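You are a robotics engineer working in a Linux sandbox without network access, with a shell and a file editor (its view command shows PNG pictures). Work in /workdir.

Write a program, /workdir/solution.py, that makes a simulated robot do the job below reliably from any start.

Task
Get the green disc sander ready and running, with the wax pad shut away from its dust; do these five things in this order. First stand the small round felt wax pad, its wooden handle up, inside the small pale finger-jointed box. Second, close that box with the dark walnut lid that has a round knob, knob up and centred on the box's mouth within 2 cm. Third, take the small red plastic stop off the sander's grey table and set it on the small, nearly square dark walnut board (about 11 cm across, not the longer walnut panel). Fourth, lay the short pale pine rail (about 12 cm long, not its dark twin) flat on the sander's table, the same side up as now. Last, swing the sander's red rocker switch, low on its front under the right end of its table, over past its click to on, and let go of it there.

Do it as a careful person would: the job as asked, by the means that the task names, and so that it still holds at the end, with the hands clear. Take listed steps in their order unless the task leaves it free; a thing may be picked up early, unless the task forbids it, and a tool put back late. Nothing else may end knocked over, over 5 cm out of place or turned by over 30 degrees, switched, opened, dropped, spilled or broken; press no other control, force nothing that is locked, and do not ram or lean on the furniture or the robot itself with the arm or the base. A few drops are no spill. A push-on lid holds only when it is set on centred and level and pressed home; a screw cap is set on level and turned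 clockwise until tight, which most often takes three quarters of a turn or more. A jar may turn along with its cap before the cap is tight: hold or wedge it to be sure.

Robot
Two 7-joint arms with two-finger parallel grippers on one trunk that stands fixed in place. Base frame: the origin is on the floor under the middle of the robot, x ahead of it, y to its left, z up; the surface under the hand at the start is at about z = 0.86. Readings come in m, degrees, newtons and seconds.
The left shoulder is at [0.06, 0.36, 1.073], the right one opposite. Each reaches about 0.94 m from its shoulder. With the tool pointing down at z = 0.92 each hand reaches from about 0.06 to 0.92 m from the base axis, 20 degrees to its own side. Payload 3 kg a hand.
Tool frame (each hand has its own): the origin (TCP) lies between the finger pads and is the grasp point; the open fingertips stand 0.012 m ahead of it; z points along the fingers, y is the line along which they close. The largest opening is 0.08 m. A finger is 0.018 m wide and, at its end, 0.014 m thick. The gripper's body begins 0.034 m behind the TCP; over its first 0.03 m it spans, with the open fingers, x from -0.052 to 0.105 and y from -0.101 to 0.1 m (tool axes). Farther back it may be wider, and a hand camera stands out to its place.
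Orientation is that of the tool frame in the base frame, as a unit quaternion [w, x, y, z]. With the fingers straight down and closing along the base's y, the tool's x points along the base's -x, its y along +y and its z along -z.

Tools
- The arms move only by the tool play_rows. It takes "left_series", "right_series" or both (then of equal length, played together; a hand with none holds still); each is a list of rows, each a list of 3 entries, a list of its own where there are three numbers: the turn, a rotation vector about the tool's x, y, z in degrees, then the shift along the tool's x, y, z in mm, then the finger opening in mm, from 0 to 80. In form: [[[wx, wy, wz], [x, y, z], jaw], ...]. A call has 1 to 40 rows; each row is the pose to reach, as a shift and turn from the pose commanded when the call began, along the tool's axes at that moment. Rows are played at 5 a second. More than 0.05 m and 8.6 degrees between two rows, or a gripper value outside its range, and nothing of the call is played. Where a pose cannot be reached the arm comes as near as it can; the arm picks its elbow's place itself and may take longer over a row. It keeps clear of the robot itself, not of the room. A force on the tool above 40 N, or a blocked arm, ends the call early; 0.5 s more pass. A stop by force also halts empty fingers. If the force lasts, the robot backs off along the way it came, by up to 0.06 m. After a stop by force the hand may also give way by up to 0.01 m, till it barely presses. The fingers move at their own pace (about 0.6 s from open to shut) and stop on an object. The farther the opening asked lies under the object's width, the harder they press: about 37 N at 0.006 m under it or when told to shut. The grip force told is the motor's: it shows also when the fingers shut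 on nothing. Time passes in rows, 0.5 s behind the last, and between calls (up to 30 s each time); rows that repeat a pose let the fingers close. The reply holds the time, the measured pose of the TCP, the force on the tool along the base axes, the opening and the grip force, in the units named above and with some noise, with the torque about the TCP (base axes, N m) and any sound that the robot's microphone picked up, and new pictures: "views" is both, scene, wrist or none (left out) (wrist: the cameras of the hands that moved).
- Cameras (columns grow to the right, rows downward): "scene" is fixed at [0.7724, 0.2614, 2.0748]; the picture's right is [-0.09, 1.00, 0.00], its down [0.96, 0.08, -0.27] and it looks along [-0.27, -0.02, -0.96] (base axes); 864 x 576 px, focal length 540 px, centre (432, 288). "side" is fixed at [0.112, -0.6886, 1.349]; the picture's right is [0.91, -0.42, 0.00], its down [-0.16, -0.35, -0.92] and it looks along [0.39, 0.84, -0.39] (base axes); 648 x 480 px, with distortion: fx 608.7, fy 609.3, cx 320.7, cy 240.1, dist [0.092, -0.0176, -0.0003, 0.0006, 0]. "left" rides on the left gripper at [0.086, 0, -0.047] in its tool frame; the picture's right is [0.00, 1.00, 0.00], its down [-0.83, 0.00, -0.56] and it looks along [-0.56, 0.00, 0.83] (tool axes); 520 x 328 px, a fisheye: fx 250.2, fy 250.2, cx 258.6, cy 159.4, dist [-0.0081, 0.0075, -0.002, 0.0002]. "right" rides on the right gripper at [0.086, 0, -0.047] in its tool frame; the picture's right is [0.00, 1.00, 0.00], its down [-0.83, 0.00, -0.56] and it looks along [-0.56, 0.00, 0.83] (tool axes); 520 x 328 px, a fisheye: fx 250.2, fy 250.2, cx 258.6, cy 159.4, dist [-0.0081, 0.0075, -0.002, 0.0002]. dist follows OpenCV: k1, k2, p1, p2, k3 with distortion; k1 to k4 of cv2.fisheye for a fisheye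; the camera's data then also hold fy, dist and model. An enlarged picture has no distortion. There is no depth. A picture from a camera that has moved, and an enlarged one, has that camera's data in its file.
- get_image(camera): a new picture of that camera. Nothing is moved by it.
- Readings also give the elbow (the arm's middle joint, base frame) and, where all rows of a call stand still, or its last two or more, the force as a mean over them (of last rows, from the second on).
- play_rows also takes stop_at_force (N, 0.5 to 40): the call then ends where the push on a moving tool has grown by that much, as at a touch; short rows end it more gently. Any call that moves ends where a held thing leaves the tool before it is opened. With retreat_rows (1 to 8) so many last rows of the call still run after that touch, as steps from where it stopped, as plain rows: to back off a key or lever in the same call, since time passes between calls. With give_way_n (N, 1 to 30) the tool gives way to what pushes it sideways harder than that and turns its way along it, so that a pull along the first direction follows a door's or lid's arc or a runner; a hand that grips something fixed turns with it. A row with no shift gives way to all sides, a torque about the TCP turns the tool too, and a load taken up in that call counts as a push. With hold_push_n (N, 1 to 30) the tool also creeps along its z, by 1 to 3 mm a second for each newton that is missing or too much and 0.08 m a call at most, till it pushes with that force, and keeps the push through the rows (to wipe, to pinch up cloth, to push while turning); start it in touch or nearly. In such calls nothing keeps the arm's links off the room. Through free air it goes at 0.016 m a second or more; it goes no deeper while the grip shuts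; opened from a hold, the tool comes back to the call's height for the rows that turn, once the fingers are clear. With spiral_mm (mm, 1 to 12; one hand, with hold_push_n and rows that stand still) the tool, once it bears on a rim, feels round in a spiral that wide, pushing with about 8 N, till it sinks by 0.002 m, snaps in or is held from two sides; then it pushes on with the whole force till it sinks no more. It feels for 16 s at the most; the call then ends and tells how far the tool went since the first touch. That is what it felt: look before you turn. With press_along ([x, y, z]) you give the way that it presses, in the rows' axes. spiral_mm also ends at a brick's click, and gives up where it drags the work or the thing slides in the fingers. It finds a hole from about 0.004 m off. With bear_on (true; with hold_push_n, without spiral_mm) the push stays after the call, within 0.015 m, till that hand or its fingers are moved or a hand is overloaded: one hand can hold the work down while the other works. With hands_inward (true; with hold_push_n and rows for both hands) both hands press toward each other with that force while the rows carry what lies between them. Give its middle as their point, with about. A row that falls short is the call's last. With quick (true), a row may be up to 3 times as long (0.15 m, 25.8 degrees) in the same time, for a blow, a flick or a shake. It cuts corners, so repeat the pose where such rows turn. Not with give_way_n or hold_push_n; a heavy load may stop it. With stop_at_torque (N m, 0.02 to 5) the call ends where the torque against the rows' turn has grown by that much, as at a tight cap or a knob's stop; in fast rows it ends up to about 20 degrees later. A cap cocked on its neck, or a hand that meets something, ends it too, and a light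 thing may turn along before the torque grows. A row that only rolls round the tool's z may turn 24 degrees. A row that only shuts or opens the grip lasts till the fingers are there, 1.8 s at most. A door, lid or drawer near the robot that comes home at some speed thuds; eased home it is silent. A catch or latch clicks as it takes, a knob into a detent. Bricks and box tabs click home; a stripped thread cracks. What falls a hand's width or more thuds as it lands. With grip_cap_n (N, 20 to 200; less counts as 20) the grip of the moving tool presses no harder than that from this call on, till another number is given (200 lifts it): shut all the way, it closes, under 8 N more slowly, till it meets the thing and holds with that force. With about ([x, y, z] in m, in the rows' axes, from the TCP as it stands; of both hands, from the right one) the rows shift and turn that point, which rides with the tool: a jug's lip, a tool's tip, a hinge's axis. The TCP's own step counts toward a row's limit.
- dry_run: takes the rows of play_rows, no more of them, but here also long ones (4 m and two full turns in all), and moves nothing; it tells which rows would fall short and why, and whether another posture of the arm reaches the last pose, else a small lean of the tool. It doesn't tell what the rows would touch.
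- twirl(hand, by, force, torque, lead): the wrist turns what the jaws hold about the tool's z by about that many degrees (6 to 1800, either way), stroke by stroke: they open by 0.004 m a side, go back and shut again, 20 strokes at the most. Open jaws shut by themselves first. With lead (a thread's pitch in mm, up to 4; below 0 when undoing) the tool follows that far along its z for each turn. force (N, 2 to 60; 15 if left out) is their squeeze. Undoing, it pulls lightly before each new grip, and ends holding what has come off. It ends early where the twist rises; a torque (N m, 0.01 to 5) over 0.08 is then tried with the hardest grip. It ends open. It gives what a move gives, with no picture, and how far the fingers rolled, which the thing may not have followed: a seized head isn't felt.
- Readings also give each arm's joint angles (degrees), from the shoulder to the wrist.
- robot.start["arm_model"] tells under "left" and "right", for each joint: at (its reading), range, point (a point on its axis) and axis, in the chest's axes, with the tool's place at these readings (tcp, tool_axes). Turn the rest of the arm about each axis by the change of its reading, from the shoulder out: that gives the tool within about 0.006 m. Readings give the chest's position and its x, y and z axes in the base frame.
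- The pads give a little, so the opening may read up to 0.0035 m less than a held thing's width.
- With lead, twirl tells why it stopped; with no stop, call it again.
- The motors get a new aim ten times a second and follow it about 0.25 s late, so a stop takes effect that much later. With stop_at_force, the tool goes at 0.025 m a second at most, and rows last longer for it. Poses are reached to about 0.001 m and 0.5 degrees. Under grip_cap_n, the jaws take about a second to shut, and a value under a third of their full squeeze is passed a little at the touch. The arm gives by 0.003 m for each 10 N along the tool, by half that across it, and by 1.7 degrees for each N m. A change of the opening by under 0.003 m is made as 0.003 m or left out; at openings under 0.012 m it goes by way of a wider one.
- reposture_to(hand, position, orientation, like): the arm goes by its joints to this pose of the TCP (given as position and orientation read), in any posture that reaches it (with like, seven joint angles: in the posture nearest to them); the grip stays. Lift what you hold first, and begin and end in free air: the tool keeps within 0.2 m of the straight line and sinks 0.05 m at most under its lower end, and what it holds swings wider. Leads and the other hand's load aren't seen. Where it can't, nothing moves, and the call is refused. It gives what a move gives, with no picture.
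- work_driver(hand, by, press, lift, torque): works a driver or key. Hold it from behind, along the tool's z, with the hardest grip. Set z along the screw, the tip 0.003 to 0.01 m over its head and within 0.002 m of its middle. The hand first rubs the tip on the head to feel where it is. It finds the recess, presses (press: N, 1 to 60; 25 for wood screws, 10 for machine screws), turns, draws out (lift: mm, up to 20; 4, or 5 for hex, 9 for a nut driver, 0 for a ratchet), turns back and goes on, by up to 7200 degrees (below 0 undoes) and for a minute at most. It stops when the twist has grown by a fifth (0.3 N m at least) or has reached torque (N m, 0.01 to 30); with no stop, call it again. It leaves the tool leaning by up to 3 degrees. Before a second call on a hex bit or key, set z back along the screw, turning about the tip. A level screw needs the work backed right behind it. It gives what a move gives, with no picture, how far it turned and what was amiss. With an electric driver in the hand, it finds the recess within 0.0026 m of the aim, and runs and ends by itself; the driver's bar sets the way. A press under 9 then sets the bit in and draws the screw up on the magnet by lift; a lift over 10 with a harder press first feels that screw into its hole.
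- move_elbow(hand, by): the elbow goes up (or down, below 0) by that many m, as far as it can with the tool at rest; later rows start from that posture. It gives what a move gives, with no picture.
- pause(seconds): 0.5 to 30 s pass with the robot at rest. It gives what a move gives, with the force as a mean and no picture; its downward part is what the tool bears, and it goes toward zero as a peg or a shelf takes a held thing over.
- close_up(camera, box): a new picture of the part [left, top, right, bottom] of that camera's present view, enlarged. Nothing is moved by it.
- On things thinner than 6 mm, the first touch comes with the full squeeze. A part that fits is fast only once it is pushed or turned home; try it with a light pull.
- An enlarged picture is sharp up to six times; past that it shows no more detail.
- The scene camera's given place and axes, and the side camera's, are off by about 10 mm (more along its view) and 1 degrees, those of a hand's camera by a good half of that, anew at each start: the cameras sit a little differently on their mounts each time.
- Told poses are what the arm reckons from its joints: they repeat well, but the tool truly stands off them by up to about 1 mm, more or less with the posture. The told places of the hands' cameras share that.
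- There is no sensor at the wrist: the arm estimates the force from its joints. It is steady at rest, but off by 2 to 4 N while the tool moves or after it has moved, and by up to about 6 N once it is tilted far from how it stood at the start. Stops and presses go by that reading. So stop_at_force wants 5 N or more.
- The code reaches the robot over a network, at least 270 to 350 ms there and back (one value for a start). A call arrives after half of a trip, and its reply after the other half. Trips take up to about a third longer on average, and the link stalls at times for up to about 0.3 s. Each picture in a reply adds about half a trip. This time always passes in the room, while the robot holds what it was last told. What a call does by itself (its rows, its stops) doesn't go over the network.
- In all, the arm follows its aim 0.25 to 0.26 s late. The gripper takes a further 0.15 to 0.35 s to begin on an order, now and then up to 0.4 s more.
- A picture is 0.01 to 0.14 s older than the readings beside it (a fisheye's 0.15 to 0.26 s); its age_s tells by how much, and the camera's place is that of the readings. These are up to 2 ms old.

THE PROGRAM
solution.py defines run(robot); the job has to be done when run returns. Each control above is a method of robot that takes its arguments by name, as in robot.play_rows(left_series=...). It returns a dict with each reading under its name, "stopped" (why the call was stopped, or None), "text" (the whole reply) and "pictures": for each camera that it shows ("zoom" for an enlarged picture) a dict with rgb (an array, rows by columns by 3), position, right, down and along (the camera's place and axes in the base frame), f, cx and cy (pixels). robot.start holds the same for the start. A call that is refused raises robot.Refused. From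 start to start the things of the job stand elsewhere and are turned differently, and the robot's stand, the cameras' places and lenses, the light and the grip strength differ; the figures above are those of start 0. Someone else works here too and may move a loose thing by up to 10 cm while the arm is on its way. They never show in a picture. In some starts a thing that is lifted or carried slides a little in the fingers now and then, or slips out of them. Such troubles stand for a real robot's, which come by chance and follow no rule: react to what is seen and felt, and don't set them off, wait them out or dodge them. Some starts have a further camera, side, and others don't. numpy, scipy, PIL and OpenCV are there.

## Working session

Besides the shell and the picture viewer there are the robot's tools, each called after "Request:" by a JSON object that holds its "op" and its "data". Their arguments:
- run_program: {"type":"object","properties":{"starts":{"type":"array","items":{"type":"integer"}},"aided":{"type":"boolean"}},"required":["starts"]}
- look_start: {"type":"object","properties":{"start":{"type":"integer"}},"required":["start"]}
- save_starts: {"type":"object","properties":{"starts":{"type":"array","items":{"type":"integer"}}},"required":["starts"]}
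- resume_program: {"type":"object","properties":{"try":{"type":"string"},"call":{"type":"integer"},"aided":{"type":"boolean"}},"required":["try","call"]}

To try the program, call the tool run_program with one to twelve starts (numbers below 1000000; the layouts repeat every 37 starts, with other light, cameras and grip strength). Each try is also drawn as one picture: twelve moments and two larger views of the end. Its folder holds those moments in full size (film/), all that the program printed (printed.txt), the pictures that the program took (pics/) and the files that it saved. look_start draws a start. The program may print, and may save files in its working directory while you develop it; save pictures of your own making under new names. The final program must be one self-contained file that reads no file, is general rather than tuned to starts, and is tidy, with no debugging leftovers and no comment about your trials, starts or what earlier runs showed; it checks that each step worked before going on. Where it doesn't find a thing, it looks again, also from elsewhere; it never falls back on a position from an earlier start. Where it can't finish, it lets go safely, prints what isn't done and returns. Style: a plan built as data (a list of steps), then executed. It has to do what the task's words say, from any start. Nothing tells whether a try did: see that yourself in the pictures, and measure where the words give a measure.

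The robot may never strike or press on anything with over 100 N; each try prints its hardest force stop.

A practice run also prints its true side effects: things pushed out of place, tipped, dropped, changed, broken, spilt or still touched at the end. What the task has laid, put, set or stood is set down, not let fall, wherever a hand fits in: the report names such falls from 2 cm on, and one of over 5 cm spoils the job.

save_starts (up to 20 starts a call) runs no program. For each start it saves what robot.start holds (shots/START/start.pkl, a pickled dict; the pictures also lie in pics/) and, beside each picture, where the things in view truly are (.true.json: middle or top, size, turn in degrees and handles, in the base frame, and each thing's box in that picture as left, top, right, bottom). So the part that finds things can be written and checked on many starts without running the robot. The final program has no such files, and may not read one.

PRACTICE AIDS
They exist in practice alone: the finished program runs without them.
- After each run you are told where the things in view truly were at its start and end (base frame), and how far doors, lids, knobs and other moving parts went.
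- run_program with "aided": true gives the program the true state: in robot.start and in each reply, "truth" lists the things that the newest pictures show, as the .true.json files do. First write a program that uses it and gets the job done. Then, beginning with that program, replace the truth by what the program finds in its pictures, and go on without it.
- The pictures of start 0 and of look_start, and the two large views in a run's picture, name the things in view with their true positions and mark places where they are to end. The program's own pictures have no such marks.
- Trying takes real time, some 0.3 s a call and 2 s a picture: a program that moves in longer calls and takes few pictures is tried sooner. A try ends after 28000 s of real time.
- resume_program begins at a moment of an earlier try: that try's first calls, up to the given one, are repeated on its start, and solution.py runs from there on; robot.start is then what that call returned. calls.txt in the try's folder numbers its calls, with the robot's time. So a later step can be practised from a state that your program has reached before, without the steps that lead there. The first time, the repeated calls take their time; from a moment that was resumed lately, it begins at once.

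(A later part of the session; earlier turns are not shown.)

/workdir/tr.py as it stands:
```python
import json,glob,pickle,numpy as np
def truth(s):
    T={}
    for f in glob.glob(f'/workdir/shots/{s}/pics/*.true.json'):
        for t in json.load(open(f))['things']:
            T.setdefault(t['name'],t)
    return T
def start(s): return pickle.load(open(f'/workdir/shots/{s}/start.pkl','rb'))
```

View /workdir/pics/m0.png

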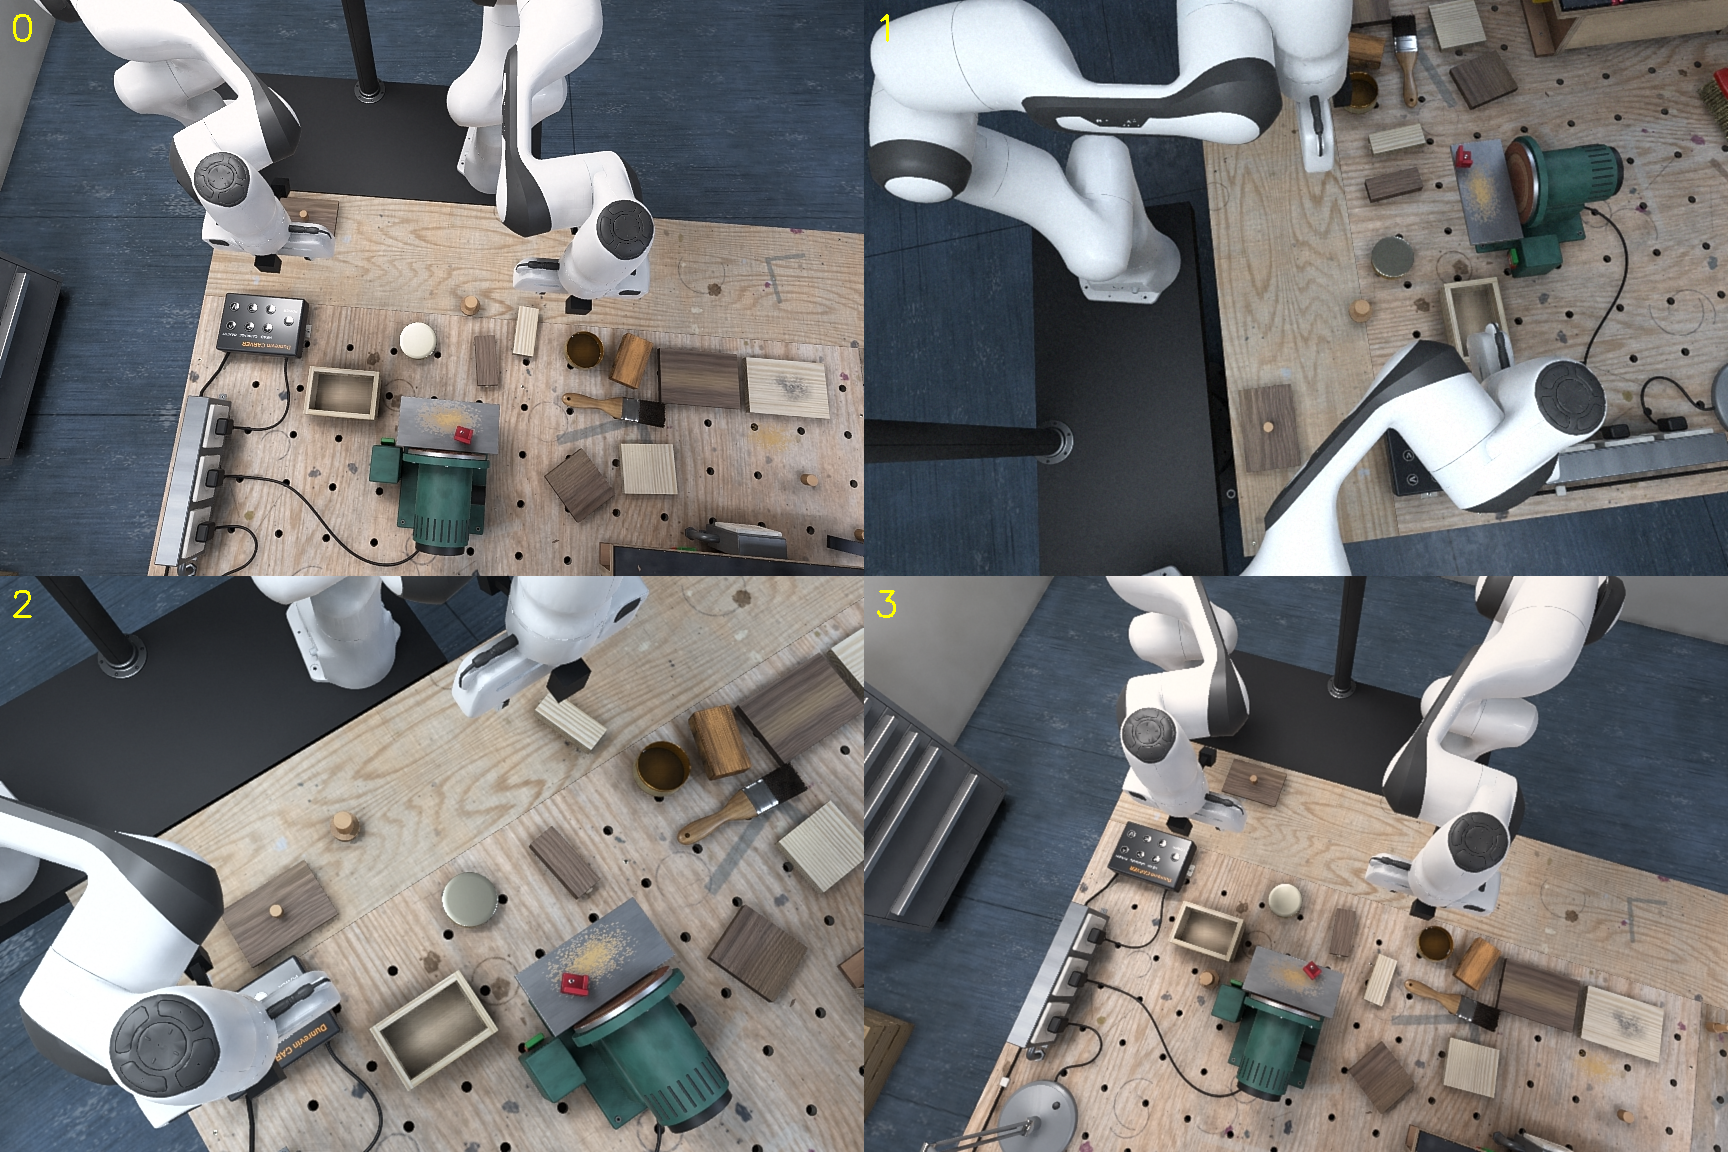

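View /workdir/pics/m4.png

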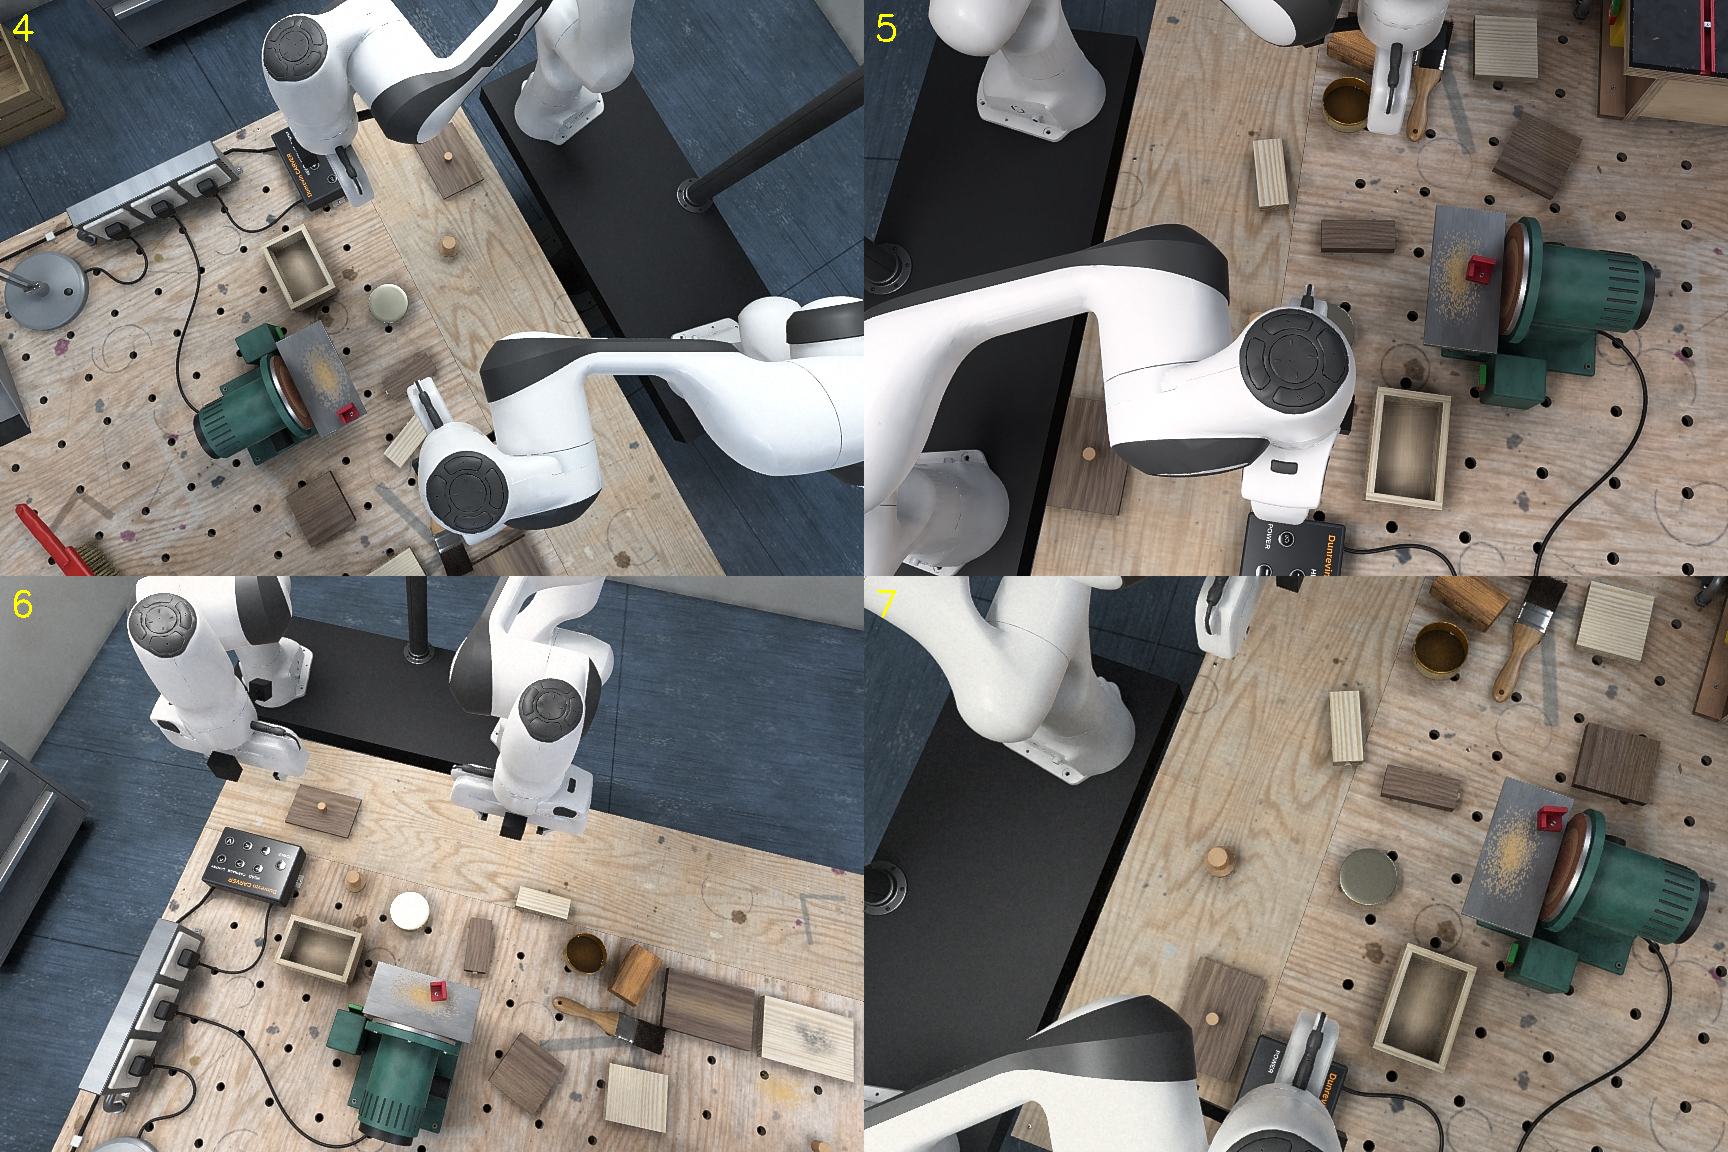

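```bash
cd /workdir; python3 -c "
from tr import *
import cv2,json
ims=[]
for s in range(37):
    d=start(s)
    if 'side' not in d['pictures']: print('noside',s); continue
    T={t['name']:t for t in json.load(open(f'shots/{s}/pics/000_side.true.json'))['things']}
    print(s,d['pictures']['side']['position'],T.get('sander switch',{}).get('box'))
    if 'sander switch' in T and 'box' in T['sander switch']:
        b=T['sander switch']['box'];cx=(b[0]+b[2])//2;cy=(b[1]+b[3])//2
        im=cv2.getRectSubPix(d['pictures']['side']['rgb'],(140,120),(cx-15,cy-15))
        ims.append(cv2.resize(im[:,:,::-1],None,fx=3,fy=3,interpolation=cv2.INTER_CUBIC))
ims=ims[:12]
cv2.imwrite('pics/sw.png',np.vstack([np.hstack(ims[i:i+4]) for i in range(0,12,4)]))
"
```

```text
0 [ 0.112  -0.6886  1.349 ] [448, 219, 461, 245]
1 [ 0.3143 -0.716   1.2383] [525, 263, 538, 291]
2 [-0.0852  0.9184  1.3828] [247, 231, 258, 243]
3 [-0.7708  1.2034  1.5468] [260, 249, 269, 262]
4 [-0.12   -0.6946  1.3672] [380, 251, 396, 274]
5 [ 0.0712 -0.841   1.3065] [493, 237, 508, 263]
6 [ 0.3833 -0.6421  1.3963] [518, 267, 530, 298]
7 [-0.0041  1.0157  1.2536] [223, 261, 235, 280]
8 [ 0.3192 -0.8913  1.5268] [470, 282, 481, 307]
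9 [ 0.1607 -0.9508  1.2638] [519, 246, 534, 271]
10 [-0.0227  0.9685  1.4587] [194, 248, 204, 258]
11 [ 0.1386 -1.0265  1.5156] [466, 292, 478, 318]
12 [ 0.2059 -0.6969  1.3078] [478, 263, 492, 292]
13 [-0.1368  0.9018  1.3232] [266, 266, 279, 284]
14 [0.0077 0.7711 1.2816] [224, 277, 235, 295]
15 [-0.083   0.9998  1.2161] [272, 262, 287, 289]
16 [-0.0156  0.991   1.3785] [244, 261, 254, 272]
17 [0.1853 1.1361 1.2425] [192, 282, 198, 297]
18 [-0.0493  0.7842  1.3283] [290, 246, 302, 264]
19 [-0.0877 -1.0702  1.422 ] [452, 238, 464, 256]
20 [-0.156  -1.4621  1.76  ] [419, 249, 428, 266]
21 [ 0.0746 -0.7745  1.3485] [392, 217, 405, 236]
22 [ 0.1115 -0.7061  1.2867] [491, 302, 508, 329]
23 [0.0663 1.1587 1.2253] [243, 282, 251, 302]
24 [-0.0399  0.7858  1.346 ] [274, 222, 287, 240]
25 [-0.0265  1.1224  1.3655] [238, 251, 246, 264]
26 [0.136  0.8722 1.3949] None
27 [-0.1786  1.3862  1.4788] [298, 247, 305, 258]
28 [ 0.     -0.9786  1.3832] [407, 258, 418, 278]
29 [0.0393 1.4672 1.3444] [215, 279, 219, 290]
30 [-0.1913  0.9592  1.4087] [263, 255, 275, 270]
31 [-0.2351  1.2876  1.3232] [248, 269, 259, 288]
32 [ 0.0872 -0.7449  1.3261] [477, 295, 495, 324]
33 [-0.0063 -0.7482  1.2947] [416, 265, 432, 286]
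34 [-0.1225  1.4485  1.4373] [275, 270, 280, 280]
35 [-0.0677  1.1184  1.3164] [261, 254, 267, 270]
36 [ 0.1101 -0.7484  1.4492] [465, 208, 478, 234]
```

View /workdir/pics/sw.png

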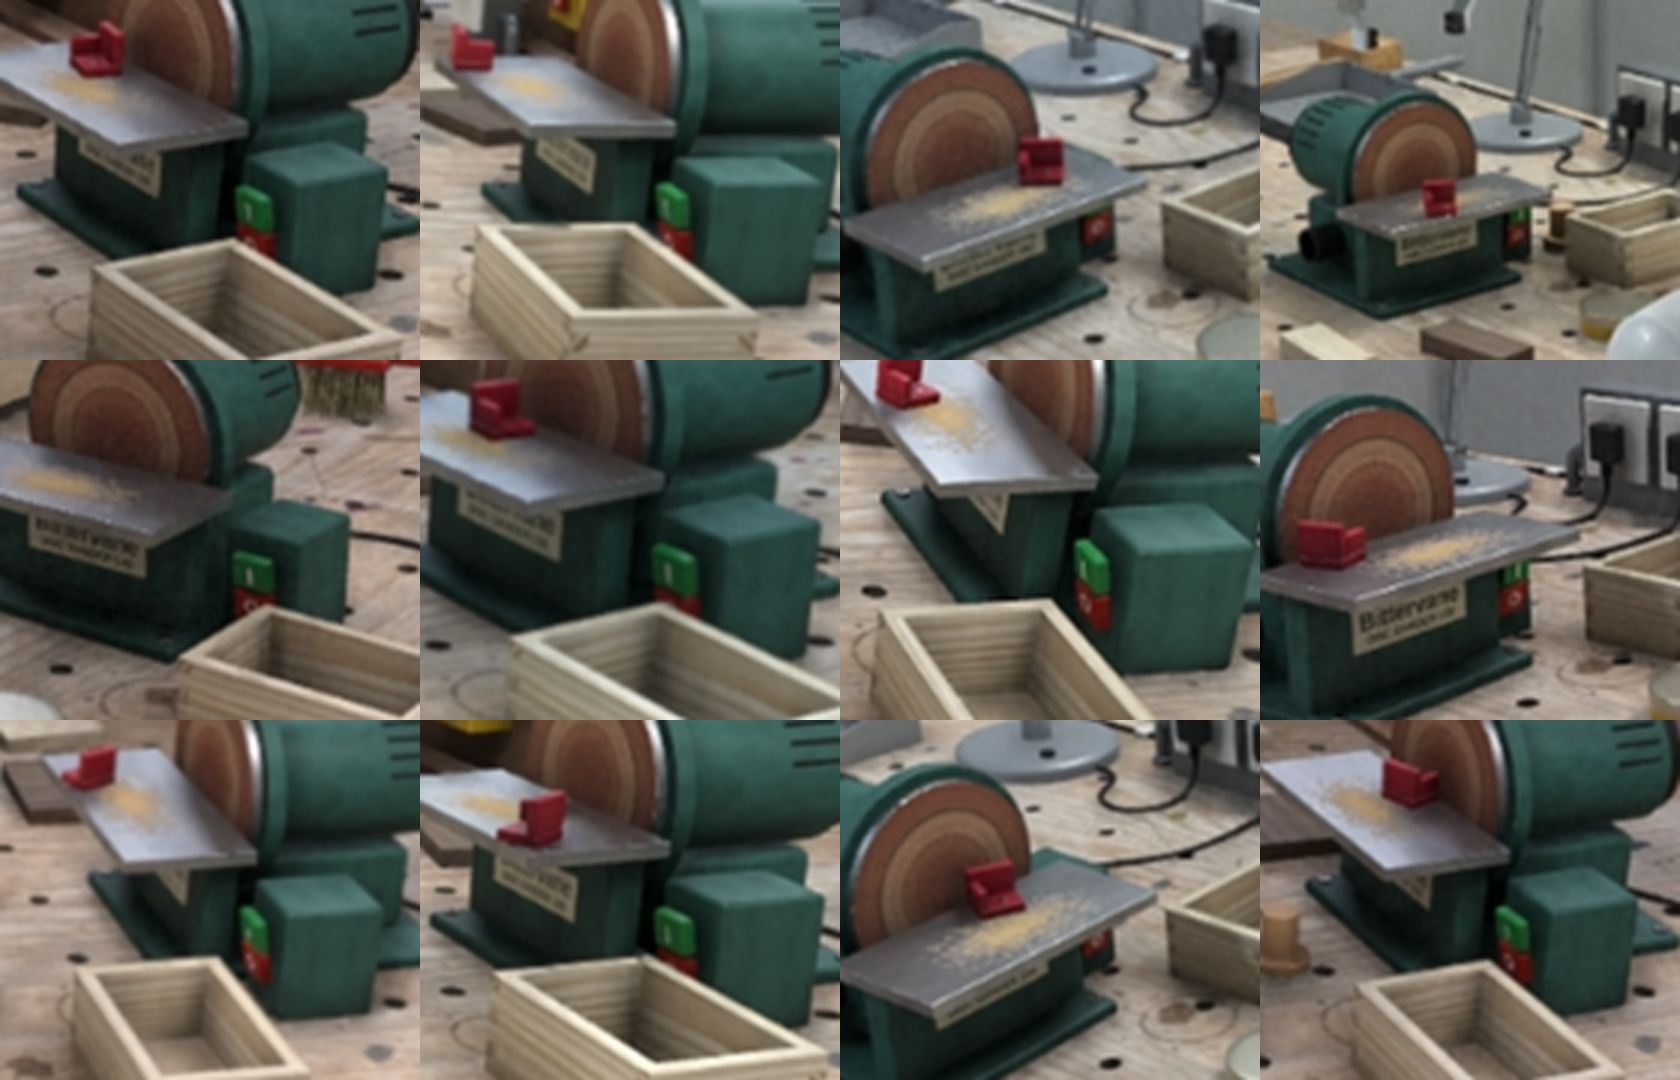

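```bash
cd /workdir; mkdir -p dev; cat > dev/xlib.py <<'E'
import numpy as np, pickle, cv2
from scipy.spatial.transform import Rotation as Rot, Slerp
def qR(q): return Rot.from_quat([q[1],q[2],q[3],q[0]]).as_matrix()
DOWN=np.diag([-1.,1,-1])
def Rz(a): return Rot.from_euler('z',a,degrees=True).as_matrix()
def Ry(a): return Rot.from_euler('y',a,degrees=True).as_matrix()
def Rx(a): return Rot.from_euler('x',a,degrees=True).as_matrix()
class X:
    def __init__(s,robot):
        s.r=robot; s.last=robot.start; s.n=0
        s.T={t['name']:t for t in robot.start.get('truth',[])} if isinstance(robot.start.get('truth'),list) else robot.start.get('truth')
    def pose(s,h): return np.array(s.last[h+'_position']),qR(s.last[h+'_orientation'])
    def rows(s,h,p,R,jaw,step=.04):
        p0,R0=s.pose(h); d=R0.T@(np.array(p)-p0); w=Rot.from_matrix(R0.T@R).as_rotvec(degrees=True)
        n=int(max(1,np.ceil(np.linalg.norm(d)/step),np.ceil(np.linalg.norm(w)/8)))
        return [[list(map(float,w*k/n)),list(map(float,d*1000*k/n)),jaw] for k in range(1,n+1)]
    def go(s,h,p,R,jaw=80,step=.04,**kw):
        s.last=s.r.play_rows(**{h+'_series':s.rows(h,p,R,jaw,step)},**kw)
        p1,R1=s.pose(h)
        print('go',h,np.round(p,3),'err',np.round((p1-p)*1000,1),np.round(Rot.from_matrix(R1.T@R).as_rotvec(degrees=True),2),s.last['stopped'],s.last[h+'_contact_force'],s.last[h+'_joint angles'])
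        return s.last
    def save(s,name,pic):
        pickle.dump({'pic':pic,'state':{k:v for k,v in s.last.items() if k!='pictures'}},open(name+'.pkl','wb'))
    def img(s,cam,name):
        r=s.r.get_image(camera=cam); s.save(name,r['pictures'][cam]); return r
    def zoom(s,cam,box,name):
        r=s.r.close_up(camera=cam,box=[int(b) for b in box]); s.save(name,r['pictures']['zoom']); return r
def proj(pic,P):
    P=np.atleast_2d(P)-pic['position']; x=P@pic['right'];y=P@pic['down'];z=P@pic['along']
    m=pic.get('model'); fy=pic.get('fy',pic['f'])
    if m=='fisheye':
        r=np.hypot(x,y);t=np.arctan2(r,z);k=pic['dist'];td=t*(1+k[0]*t**2+k[1]*t**4+k[2]*t**6+k[3]*t**8);u=x*td/r;v=y*td/r
    else:
        u=x/z;v=y/z
        if m=='radial':
            k=pic['dist'];r2=u*u+v*v;g=1+k[0]*r2+k[1]*r2**2+k[4]*r2**3
            u,v=u*g+2*k[2]*u*v+k[3]*(r2+2*u*u),v*g+k[2]*(r2+2*v*v)+2*k[3]*u*v
    return np.c_[u*pic['f']+pic['cx'],v*fy+pic['cy']]
def zoom_at(x,cam,pic,P,half,name):
    u,v=proj(pic,P)[0]; return x.zoom(cam,[u-half*1.3,v-half,u+half*1.3,v+half],name)
E
cat > dev/e1.py <<'E'
def run(robot):
    x=X(robot); T=x.T; print(type(robot.start['truth']), list(T))
    side=robot.start['pictures']['side']; sc=robot.start['pictures']['scene']
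    r=zoom_at(x,'side',side,x.pose('right')[0]+[0,0,.03],80,'hand_side'); print(r['text']); print({k:(v if k!='rgb' else v.shape) for k,v in r['pictures']['zoom'].items()})
    zoom_at(x,'side',side,[.78,.25,.95],70,'sander_side')
    zoom_at(x,'side',side,T['walnut box lid']['centre'],60,'lid_side')
    zoom_at(x,'side',side,T['felt wax pad']['centre'],40,'pad_side')
    zoom_at(x,'scene',sc,[.78,.22,.95],90,'sander_top')
    x.go('left',[.45,.6,1.25],DOWN)
    r=x.go('right',[.62,.12,1.05],Ry(-20)@DOWN,views='wrist'); print(r['text'])
    pic=r['pictures']['right']; x.save('r1',pic)
    r=zoom_at(x,'right',pic,[.79,.169,.91],45,'switch1');print({k:(v if k!='rgb' else v.shape) for k,v in r['pictures']['zoom'].items()})
    r=x.zoom('right',[0,0,520,328],'rfull');print({k:(v if k!='rgb' else v.shape) for k,v in r['pictures']['zoom'].items()})
    r=x.zoom('right',[130,0,390,240],'rhalf');print({k:(v if k!='rgb' else v.shape) for k,v in r['pictures']['zoom'].items()})
    r=x.go('left',[.52,.42,1.0],DOWN,views='wrist'); pic=r['pictures']['left']; x.save('l1',pic)
    zoom_at(x,'left',pic,T['pegged pine rail']['centre'],80,'rail1')
    r=x.go('left',[.72,.33,1.12],DOWN,views='wrist'); pic=r['pictures']['left']; x.save('l2',pic)
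    zoom_at(x,'left',pic,T['red rail stop']['centre'],40,'stop1')
    x.img('scene','scene2');x.img('side','side2')
    print(robot.dry_run(left_series=[[[0,0,0],[-300,0,100],80]]))
    print(robot.dry_run(left_series=[[[0,0,0],[-30,0,10],80]]))
E
cat dev/xlib.py dev/e1.py > solution.py
```

```text
(no output)
```

Request:
{"op": "run_program", "data": {"starts": [0], "aided": true}}

```text
start 0: the program ran to its end; ended at 15 s after 18 calls; force stops 0; side effects: none; picture: runs/003_start0/film.png
truly, at the start (base frame, m): felt wax pad middle [0.477, 0.321, 0.885], turned -28.0 degrees; finger-jointed box top [0.7, 0.06, 0.865], turned -90.0 degrees; walnut box lid middle [0.291, -0.089, 0.877], turned -90.0 degrees; box mouth top [0.7, 0.06, 0.916], turned -90.0 degrees; red rail stop middle [0.765, 0.32, 0.985], turned -103.0 degrees; walnut blank middle [0.845, 0.576, 0.868], turned -50.0 degrees; pegged pine rail middle [0.525, 0.45, 0.871], turned 175.0 degrees; sander table top [0.746, 0.29, 0.97], turned -90.0 degrees; sander switch middle [0.793, 0.169, 0.908], turned to -11.0 degrees (shut -11.0, open 11.0); carver power button middle [0.555, -0.078, 0.911], slid to -0.0 (shut 0.0, open 0.002); head down button middle [0.532, -0.122, 0.911], slid to -0.0 (shut 0.0, open 0.002); head up button middle [0.575, -0.122, 0.911], slid to -0.0 (shut 0.0, open 0.002); carriage back button middle [0.532, -0.163, 0.911], slid to -0.0 (shut 0.0, open 0.002); carriage forward button middle [0.575, -0.163, 0.911], slid to -0.0 (shut 0.0, open 0.002); gantry return button middle [0.532, -0.204, 0.911], slid to -0.0 (shut 0.0, open 0.002); gantry away button middle [0.575, -0.204, 0.911], slid to -0.0 (shut 0.0, open 0.002)
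truly, at the end (base frame, m): felt wax pad middle [0.477, 0.321, 0.885], turned -28.0 degrees; finger-jointed box top [0.7, 0.06, 0.865], turned -90.0 degrees; walnut box lid middle [0.291, -0.089, 0.877], turned -90.0 degrees; box mouth top [0.7, 0.06, 0.916], turned -90.0 degrees; red rail stop middle [0.765, 0.32, 0.985], turned -103.0 degrees; walnut blank middle [0.845, 0.576, 0.868], turned -50.0 degrees; pegged pine rail middle [0.525, 0.45, 0.871], turned 175.0 degrees; sander table top [0.746, 0.29, 0.97], turned -90.0 degrees; sander switch middle [0.793, 0.169, 0.908], turned to -11.0 degrees (shut -11.0, open 11.0); sanding disc middle [0.804, 0.29, 0.985], turned to 0.0 degrees (shut 0.0, open 360.0); finger-jointed box middle [0.7, 0.06, 0.89], turned -90.0 degrees; wax tin lid middle [0.57, 0.21, 0.883], turned -80.0 degrees; wax tin middle [0.57, 0.21, 0.872], turned -80.0 degrees; carver power button middle [0.555, -0.078, 0.911], slid to -0.0 (shut 0.0, open 0.002); pegged walnut rail middle [0.602, 0.365, 0.871], turned 7.0 degrees; head up button middle [0.575, -0.122, 0.911], slid to -0.0 (shut 0.0, open 0.002)
truly, parts that move: sander switch turns from -11 (shut) to 11 (open) degrees: -11 at the start, -11 to -11 on the way, -11 at the end; carver power button slides from 0 (shut) to 2 (open) mm: -0 at the start, -0 to -0 on the way, -0 at the end; head down button slides from 0 (shut) to 2 (open) mm: -0 at the start, -0 to -0 on the way, -0 at the end; head up button slides from 0 (shut) to 2 (open) mm: -0 at the start, -0 to -0 on the way, -0 at the end; carriage back button slides from 0 (shut) to 2 (open) mm: -0 at the start, -0 to -0 on the way, -0 at the end; carriage forward button slides from 0 (shut) to 2 (open) mm: -0 at the start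, -0 to -0 on the way, -0 at the end; gantry return button slides from 0 (shut) to 2 (open) mm: -0 at the start, -0 to -0 on the way, -0 at the end; gantry away button slides from 0 (shut) to 2 (open) mm: -0 at the start, -0 to -0 on the way, -0 at the end
s': [0.0, 0.0, -1.0], 'now': -0.0, 'shut_open': [0.0, 0.002]}], 'pictures': {}}
{'stopped': None, 'text': 'every row is in reach', 'every row is in reach': '', 'truth': [{'name': 'felt wax pad', 'centre': [0.477, 0.321, 0.885], 'size': [0.046, 0.046, 0.05], 'yaw': -28.0, 'tilt': 0, 'foot_top_z': [0.86, 0.91]}, {'name': 'finger-jointed box', 'top': [0.7, 0.06, 0.865], 'size': [0.124, 0.074], 'yaw': -90.0}, {'name': 'walnut box lid', 'centre': [0.291, -0.089, 0.877], 'size': [0.15, 0.1, 0.034], 'yaw': -90.0, 'tilt': 0, 'foot_top_z': [0.86, 0.894]}, {'name': 'box mouth', 'top': [0.7, 0.06, 0.916], 'size': [0.152, 0.102], 'yaw': -90.0}, {'name': 'red rail stop', 'centre': [0.765, 0.32, 0.985], 'size': [0.032, 0.028, 0.03], 'yaw': -103.0, 'tilt': 0, 'foot_top_z': [0.97, 1.0]}, {'name': 'walnut blank', 'centre': [0.845, 0.576, 0.868], 'size': [0.1, 0.11, 0.016], 'yaw': -50.0, 'tilt': 0, 'foot_top_z': [0.86, 0.876]}, {'name': 'pegged pine rail', 'centre': [0.525, 0.45, 0.871], 'size': [0.114, 0.045, 0.022], 'yaw': 175.0, 'tilt': 0, 'foot_top_z': [0.86, 0.882]}, {'name': 'sander table', 'top': [0.746, 0.29, 0.97], 'size': [0.19, 0.088], 'yaw': -90.0}, {'name': 'sander switch', 'centre': [0.793, 0.169, 0.908], 'handles': [[0.788, 0.169, 0.907]], 'moves': 'turns', 'axis': [0.0, 1.0, 0.0], 'pivot': [0.794, 0.169, 0.908], 'now': -11.0, 'shut_open': [-11.0, 11.0]}, {'name': 'sanding disc', 'centre': [0.804, 0.29, 0.985], 'moves': 'turns', 'axis': [1.0, 0.0, 0.0], 'pivot': [0.8, 0.29, 0.985], 'now': 0.0, 'shut_open': [0.0, 360.0]},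 {'name': 'finger-jointed box', 'centre': [0.7, 0.06, 0.89], 'size': [0.15, 0.1, 0.06], 'yaw': -90.0, 'tilt': 0, 'foot_top_z': [0.86, 0.92]}, {'name': 'wax tin lid', 'centre': [0.57, 0.21, 0.883], 'size': [0.086, 0.084, 0.009], 'yaw': -80.0, 'tilt': 0, 'foot_top_z': [0.878, 0.887]}, {'name': 'wax tin', 'centre': [0.57, 0.21, 0.872], 'size': [0.08, 0.08, 0.024], 'yaw': -80.0, 'tilt': 0, 'foot_top_z': [0.86, 0.884]}, {'name': 'carver power button', 'centre': [0.555, -0.078, 0.911], 'handles': [[0.555, -0.078, 0.913]], 'moves': 'slides', 'axis': [0.0, 0.0, -1.0], 'now': -0.0, 'shut_open': [0.0, 0.002]}, {'name': 'pegged walnut rail', 'centre': [0.602, 0.365, 0.871], 'size': [0.114, 0.045, 0.022], 'yaw': 7.0, 'tilt': 0, 'foot_top_z': [0.86, 0.882]}, {'name': 'head up button', 'centre': [0.575, -0.122, 0.911], 'handles': [[0.575, -0.122, 0.913]], 'moves': 'slides', 'axis': [0.0, 0.0, -1.0], 'now': -0.0, 'shut_open': [0.0, 0.002]}], 'pictures': {}}
```

```bash
cd /workdir; ls -R runs/003_start0 | head -70; cut -c1-400 runs/003_start0/printed.txt | head -60; cat runs/003_start0/calls.txt | cut -c1-200
```

```text
runs/003_start0:
calls.txt
film
film.png
hand_side.pkl
l1.pkl
l2.pkl
lid_side.pkl
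pad_side.pkl
pics
printed.txt
r1.pkl
rail1.pkl
rfull.pkl
rhalf.pkl
sander_side.pkl
sander_top.pkl
scene2.pkl
side2.pkl
solution.py
stop1.pkl
switch1.pkl

runs/003_start0/film:
00_0s.png
01_0s.png
02_6s.png
03_6s.png
04_6s.png
05_13s.png
06_13s.png
07_14s.png
08_14s.png
09_14s.png
10_15s.png
11_15s.png

runs/003_start0/pics:
000_left.json
000_left.png
000_right.json
000_right.png
000_scene.json
000_scene.png
000_side.json
000_side.png
001_zoom.json
001_zoom.png
002_zoom.json
002_zoom.png
003_zoom.json
003_zoom.png
004_zoom.json
004_zoom.png
005_zoom.json
005_zoom.png
007_right.json
007_right.png
009_zoom.json
009_zoom.png
010_zoom.json
010_zoom.png
011_zoom.json
011_zoom.png
012_left.json
012_left.png
013_zoom.json
013_zoom.png
014_left.json
014_left.png
<class 'list'> ['felt wax pad', 'finger-jointed box', 'walnut box lid', 'box mouth', 'red rail stop', 'walnut blank', 'pegged pine rail', 'sander table', 'sander switch', 'carver power button', 'head down button', 'head up button', 'carriage back button', 'carriage forward button', 'gantry return button', 'gantry away button']
3.05 times; it has an f, cx and cy of its own
{'position': array([ 0.112 , -0.6886,  1.349 ]), 'right': array([ 0.9067, -0.4219,  0.    ]), 'down': array([-0.1635, -0.3514, -0.9219]), 'along': array([ 0.3889,  0.8358, -0.3875]), 'f': 1857.4, 'cx': 181.0, 'cy': 653.8, 'age_s': 0.048, 'rgb': (481, 648, 3)}
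go left [0.45 0.6  1.25] err [-0.6  0.5 -0.4] [-0.23  0.11 -0.11] None [0.3, -2.1, -2.2] [-19.6, -18.2, -10.1, 111.6, -3.0, 86.4, -29.1]
go right [0.62 0.12 1.05] err [0.  0.5 0.8] [-0.25 -0.19 -0.07] None [-2.7, 1.4, 0.6] [38.2, 27.7, 6.1, 87.2, -20.9, 52.5, 54.4]
t: 6.1
left_position: [0.4493, 0.6, 1.2498]
left_orientation: [0.0, 0.0, 1.0, 0.0]
left_contact_force: [-0.7, -1.1, -0.5]
left_torque: [0.07, -0.11, -0.02]
left_width: 0.0799
left_finger_force: 0.1
left_joint angles: [-19.6, -18.2, -10.0, 111.6, -3.1, 86.5, -28.9]
left_elbow: [0.0351, 0.3657, 1.3991]
right_position: [0.62, 0.1205, 1.0508]
right_orientation: [0.172, 0.001, 0.985, -0.002]
right_contact_force: [-2.7, 1.4, 0.6]
right_torque: [-0.14, -0.37, -0.08]
right_width: 0.0799
right_finger_force: 0.1
right_joint angles: [38.2, 27.7, 6.1, 87.2, -20.9, 52.5, 54.4]
right_elbow: [0.2269, -0.2171, 1.315]
right joints allow a turn about the tool's z of: [70.0, -280.0]
chest position: [-0.0003, -0.0001, 1.073]
chest axes: [[1.0, 0.0, 0.0002], [0.0, 1.0, 0.0001], [-0.0002, -0.0001, 1.0]]
{'position': array([0.5239, 0.1202, 1.0659]), 'right': array([ 0.0018,  1.    , -0.0019]), 'down': array([5.858e-01, 4.000e-04, 8.105e-01]), 'along': array([ 0.8105, -0.0026, -0.5858]), 'f': 1032.0, 'cx': 78.8, 'cy': 152.9, 'age_s': 0.19, 'rgb': (520, 520, 3)}
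{'position': array([0.5239, 0.1201, 1.0659]), 'right': array([ 0.0019,  1.    , -0.0017]), 'down': array([5.857e-01, 3.000e-04, 8.106e-01]), 'along': array([ 0.8106, -0.0025, -0.5857]), 'f': 121.2, 'cx': 259.8, 'cy': 259.8, 'age_s': 0.169, 'rgb': (520, 520, 3)}
{'position': array([0.5239, 0.1201, 1.066 ]), 'right': array([ 0.0019,  1.    , -0.0017]), 'down': array([5.857e-01, 2.000e-04, 8.106e-01]), 'along': array([ 0.8106, -0.0025, -0.5857]), 'f': 380.6, 'cx': 256.3, 'cy': 349.0, 'age_s': 0.181, 'rgb': (520, 520, 3)}
go left [0.52 0.42 1.  ] err [ 0.3 -0.8  0.4] [ 0.11 -0.23  0.  ] None [-1.6, 0.0, 0.2] [-10.4, -8.8, 3.1, 139.9, 0.5, 49.1, -7.6]
go left [0.72 0.33 1.12] err [-0.5  1.   1.3] [0.11 0.23 0.11] None [0.5, 0.0, 0.1] [-3.8, 18.7, 7.6, 86.2, -2.6, 75.1, 4.2]
{'stopped': None, 'text': 'left hand would fall short: row 1 (row 1: the arm is stretched; short by 0.196 m and 0.0 degrees; no clear posture reaches the last pose from here)', 'left hand would fall short': 'row 1 (row 1: the arm is stretched; short by 0.196 m and 0.0 degrees; no clear posture reaches the last pose from here)', 'truth': [{'name': 'felt wax pad', 'centre': [0.477, 0.321, 0.885], 's
{'stopped': None, 'text': 'every row is in reach', 'every row is in reach': '', 'truth': [{'name': 'felt wax pad', 'centre': [0.477, 0.321, 0.885], 'size': [0.046, 0.046, 0.05], 'yaw': -28.0, 'tilt': 0, 'foot_top_z': [0.86, 0.91]}, {'name': 'finger-jointed box', 'top': [0.7, 0.06, 0.865], 'size': [0.124, 0.074], 'yaw': -90.0}, {'name': 'walnut box lid', 'centre': [0.291, -0.089, 0.877], 'size': [0
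1 0.2 s close_up
2 0.7 s close_up
3 1.1 s close_up
4 1.6 s close_up
5 2.1 s close_up
6 3.9 s play_rows
7 6.1 s play_rows
8 6.6 s close_up
9 7.1 s close_up
10 7.5 s close_up
11 10.1 s play_rows
12 10.6 s close_up
13 13.0 s play_rows
14 13.5 s close_up
15 14.0 s get_image
16 14.4 s get_image
17 14.9 s dry_run
18 15.2 s dry_run
```

```bash
cd /workdir; cat > dev/mont.py <<'E'
import sys,cv2,numpy as np,pickle
def load(f):
    if f.endswith('.pkl'): return pickle.load(open(f,'rb'))['pic']['rgb'][:,:,::-1].copy()
    return cv2.imread(f)
def mont(ims,out,cols=3,h=480,labels=None):
    t=[]
    for i,im in enumerate(ims):
        im=cv2.resize(im,(int(im.shape[1]*h/im.shape[0]),h),interpolation=cv2.INTER_AREA if im.shape[0]>h else cv2.INTER_CUBIC)
        if labels: cv2.putText(im,str(labels[i]),(4,16),0,.5,(0,255,255),1)
        t.append(im)
    rows=[np.hstack(t[i:i+cols]) for i in range(0,len(t),cols)]
    W=max(r.shape[1] for r in rows)
    cv2.imwrite(out,np.vstack([np.pad(r,((0,0),(0,W-r.shape[1]),(0,0))) for r in rows]))
if __name__=='__main__':
    out,cols,h=sys.argv[1:4]; fs=sys.argv[4:]
    mont([load(f) for f in fs],out,int(cols),int(h),[f.split('/')[-1] for f in fs])
E
R=runs/003_start0; python3 dev/mont.py pics/a.png 3 480 $R/{hand_side,sander_side,lid_side,pad_side,sander_top,switch1,rail1,stop1,rhalf}.pkl
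```

```text
(no output)
```

View /workdir/pics/a.png

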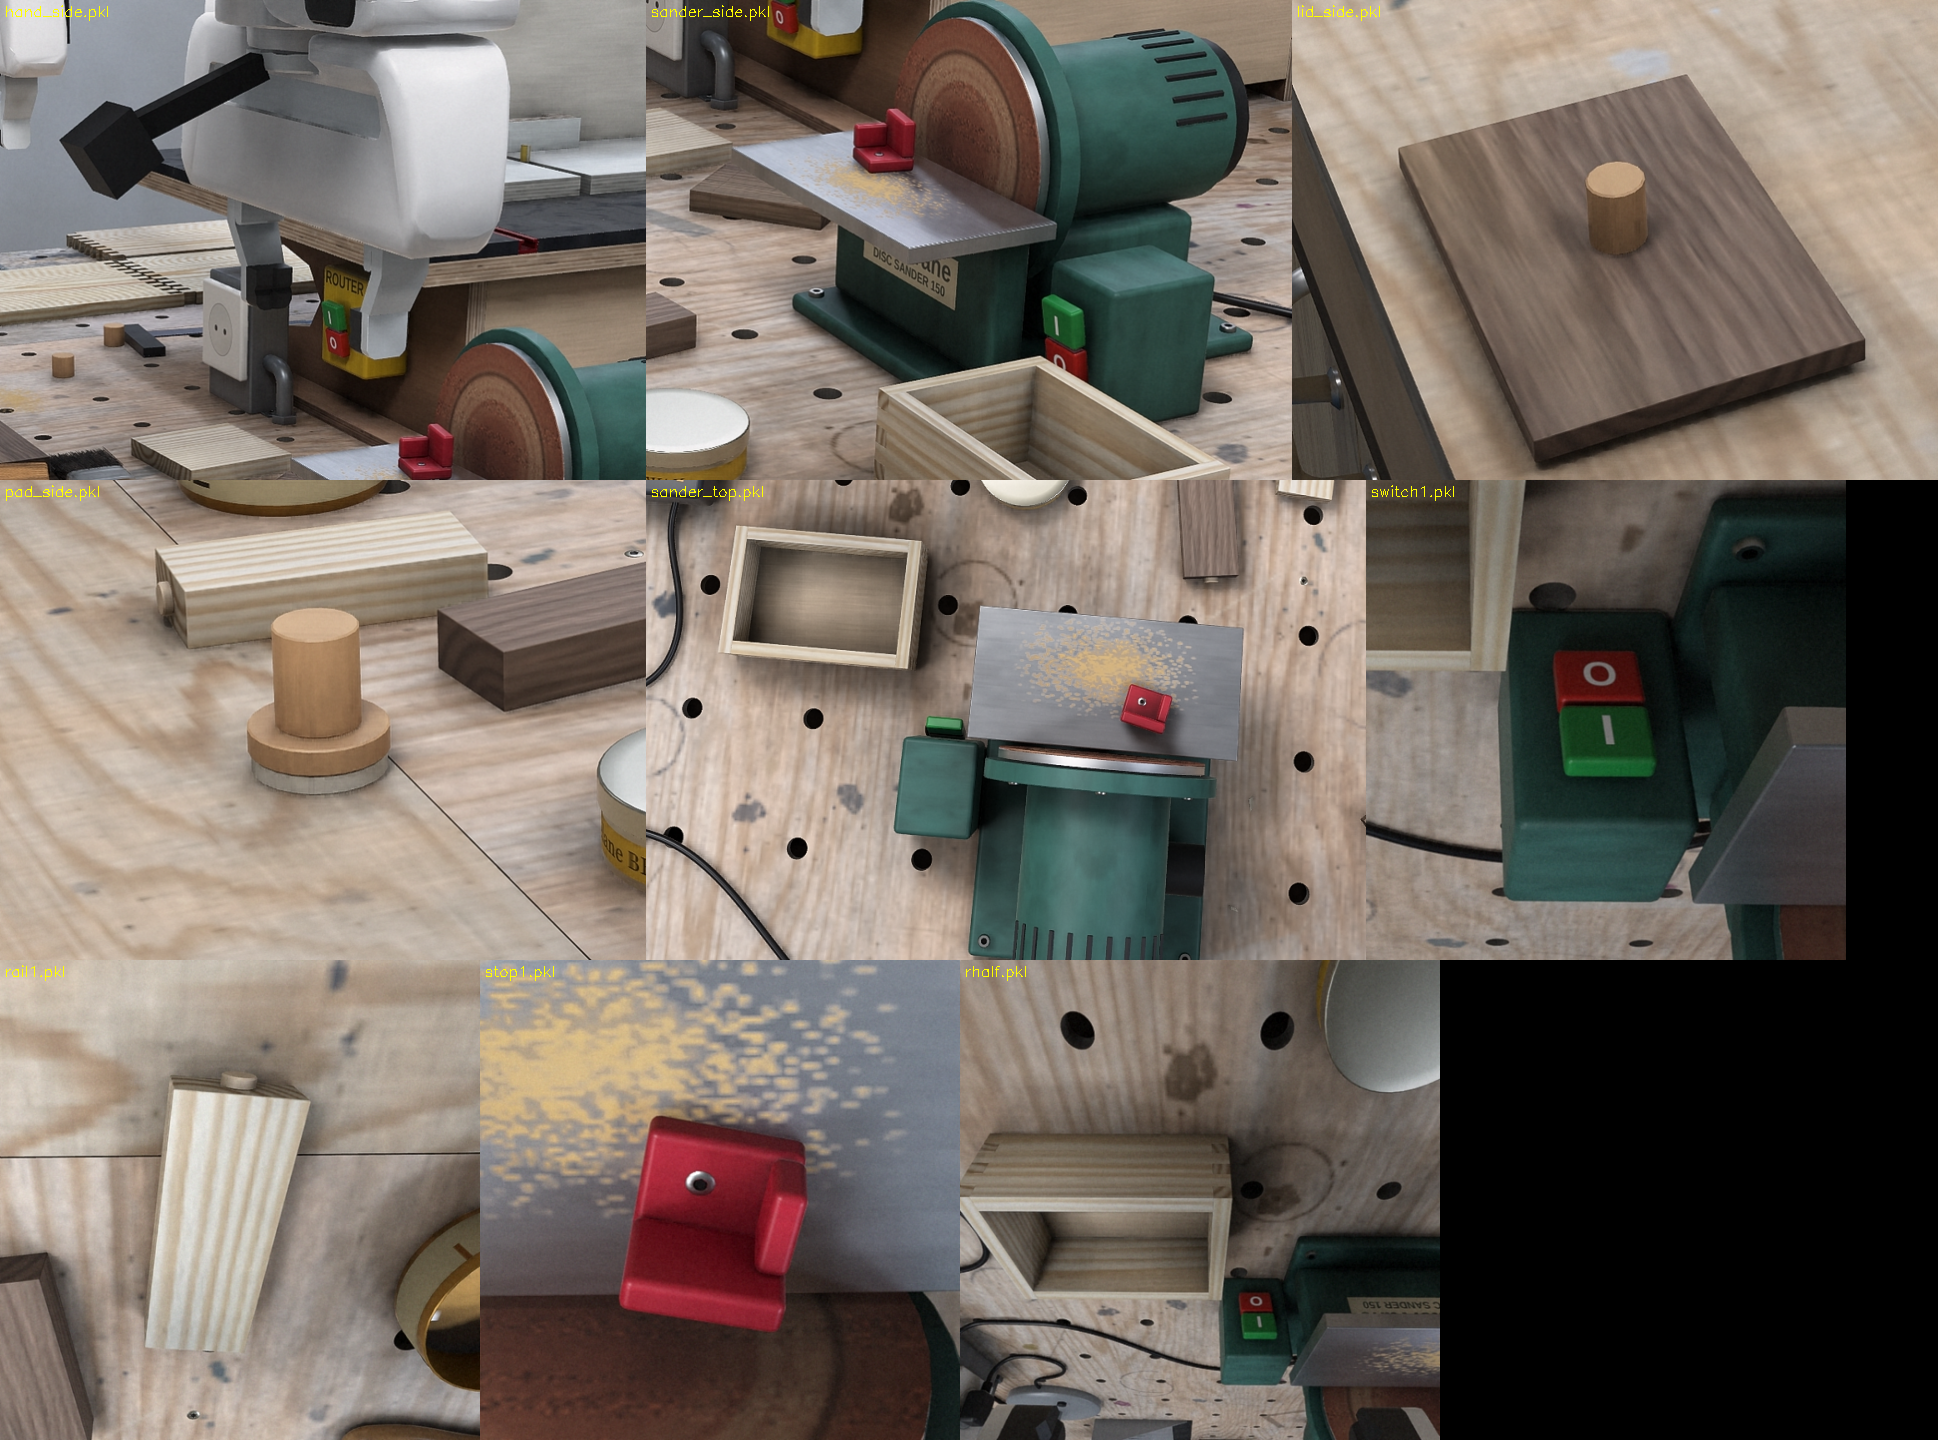

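```bash
cd /workdir; cat > dev/e2.py <<'E'
def run(robot):
    x=X(robot); T=x.T
    side=robot.start['pictures']['side']; sc=robot.start['pictures']['scene']
    x.go('left',[.45,.6,1.25],DOWN)
    p=np.array([.45,-.1,1.2])
    v=p+[0,0,.05]-side['position']; az=np.degrees(np.arctan2(v[1],v[0])); el=np.degrees(np.arctan2(-v[2],np.hypot(*v[:2])))
    print(az,el)
    for k,(a,j) in enumerate([(az-90,80),(az,80),(az,0),(az-180,0)]):
        x.go('right',p,Rz(a)@DOWN,jaw=j)
        x.go('right',p,Rz(a)@DOWN,jaw=j)
        zoom_at(x,'side',side,p+[0,0,.07],110,f'hand{k}')
    x.go('right',p,DOWN)
    # profile of the sander from its right side
    R=Rz(90)@Ry(-50)@DOWN
    x.go('right',[.72,-.1,1.15],Rz(45)@Ry(-25)@DOWN)
    r=x.go('right',[.78,-.02,1.03],R,views='wrist'); pic=r['pictures']['right']; x.save('r1',pic)
    zoom_at(x,'right',pic,[.79,.2,.96],90,'prof')
    zoom_at(x,'right',pic,[.79,.169,.92],35,'prof2')
    r=x.go('left',[.55,.29,1.03],Ry(-50)@DOWN,views='wrist'); pic=r['pictures']['left']; x.save('l1',pic)
    zoom_at(x,'left',pic,[.79,.27,.97],85,'front')
    zoom_at(x,'left',pic,T['red rail stop']['centre'],28,'front2')
E
cat dev/xlib.py dev/e2.py > solution.py
```

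```text
(no output)
```

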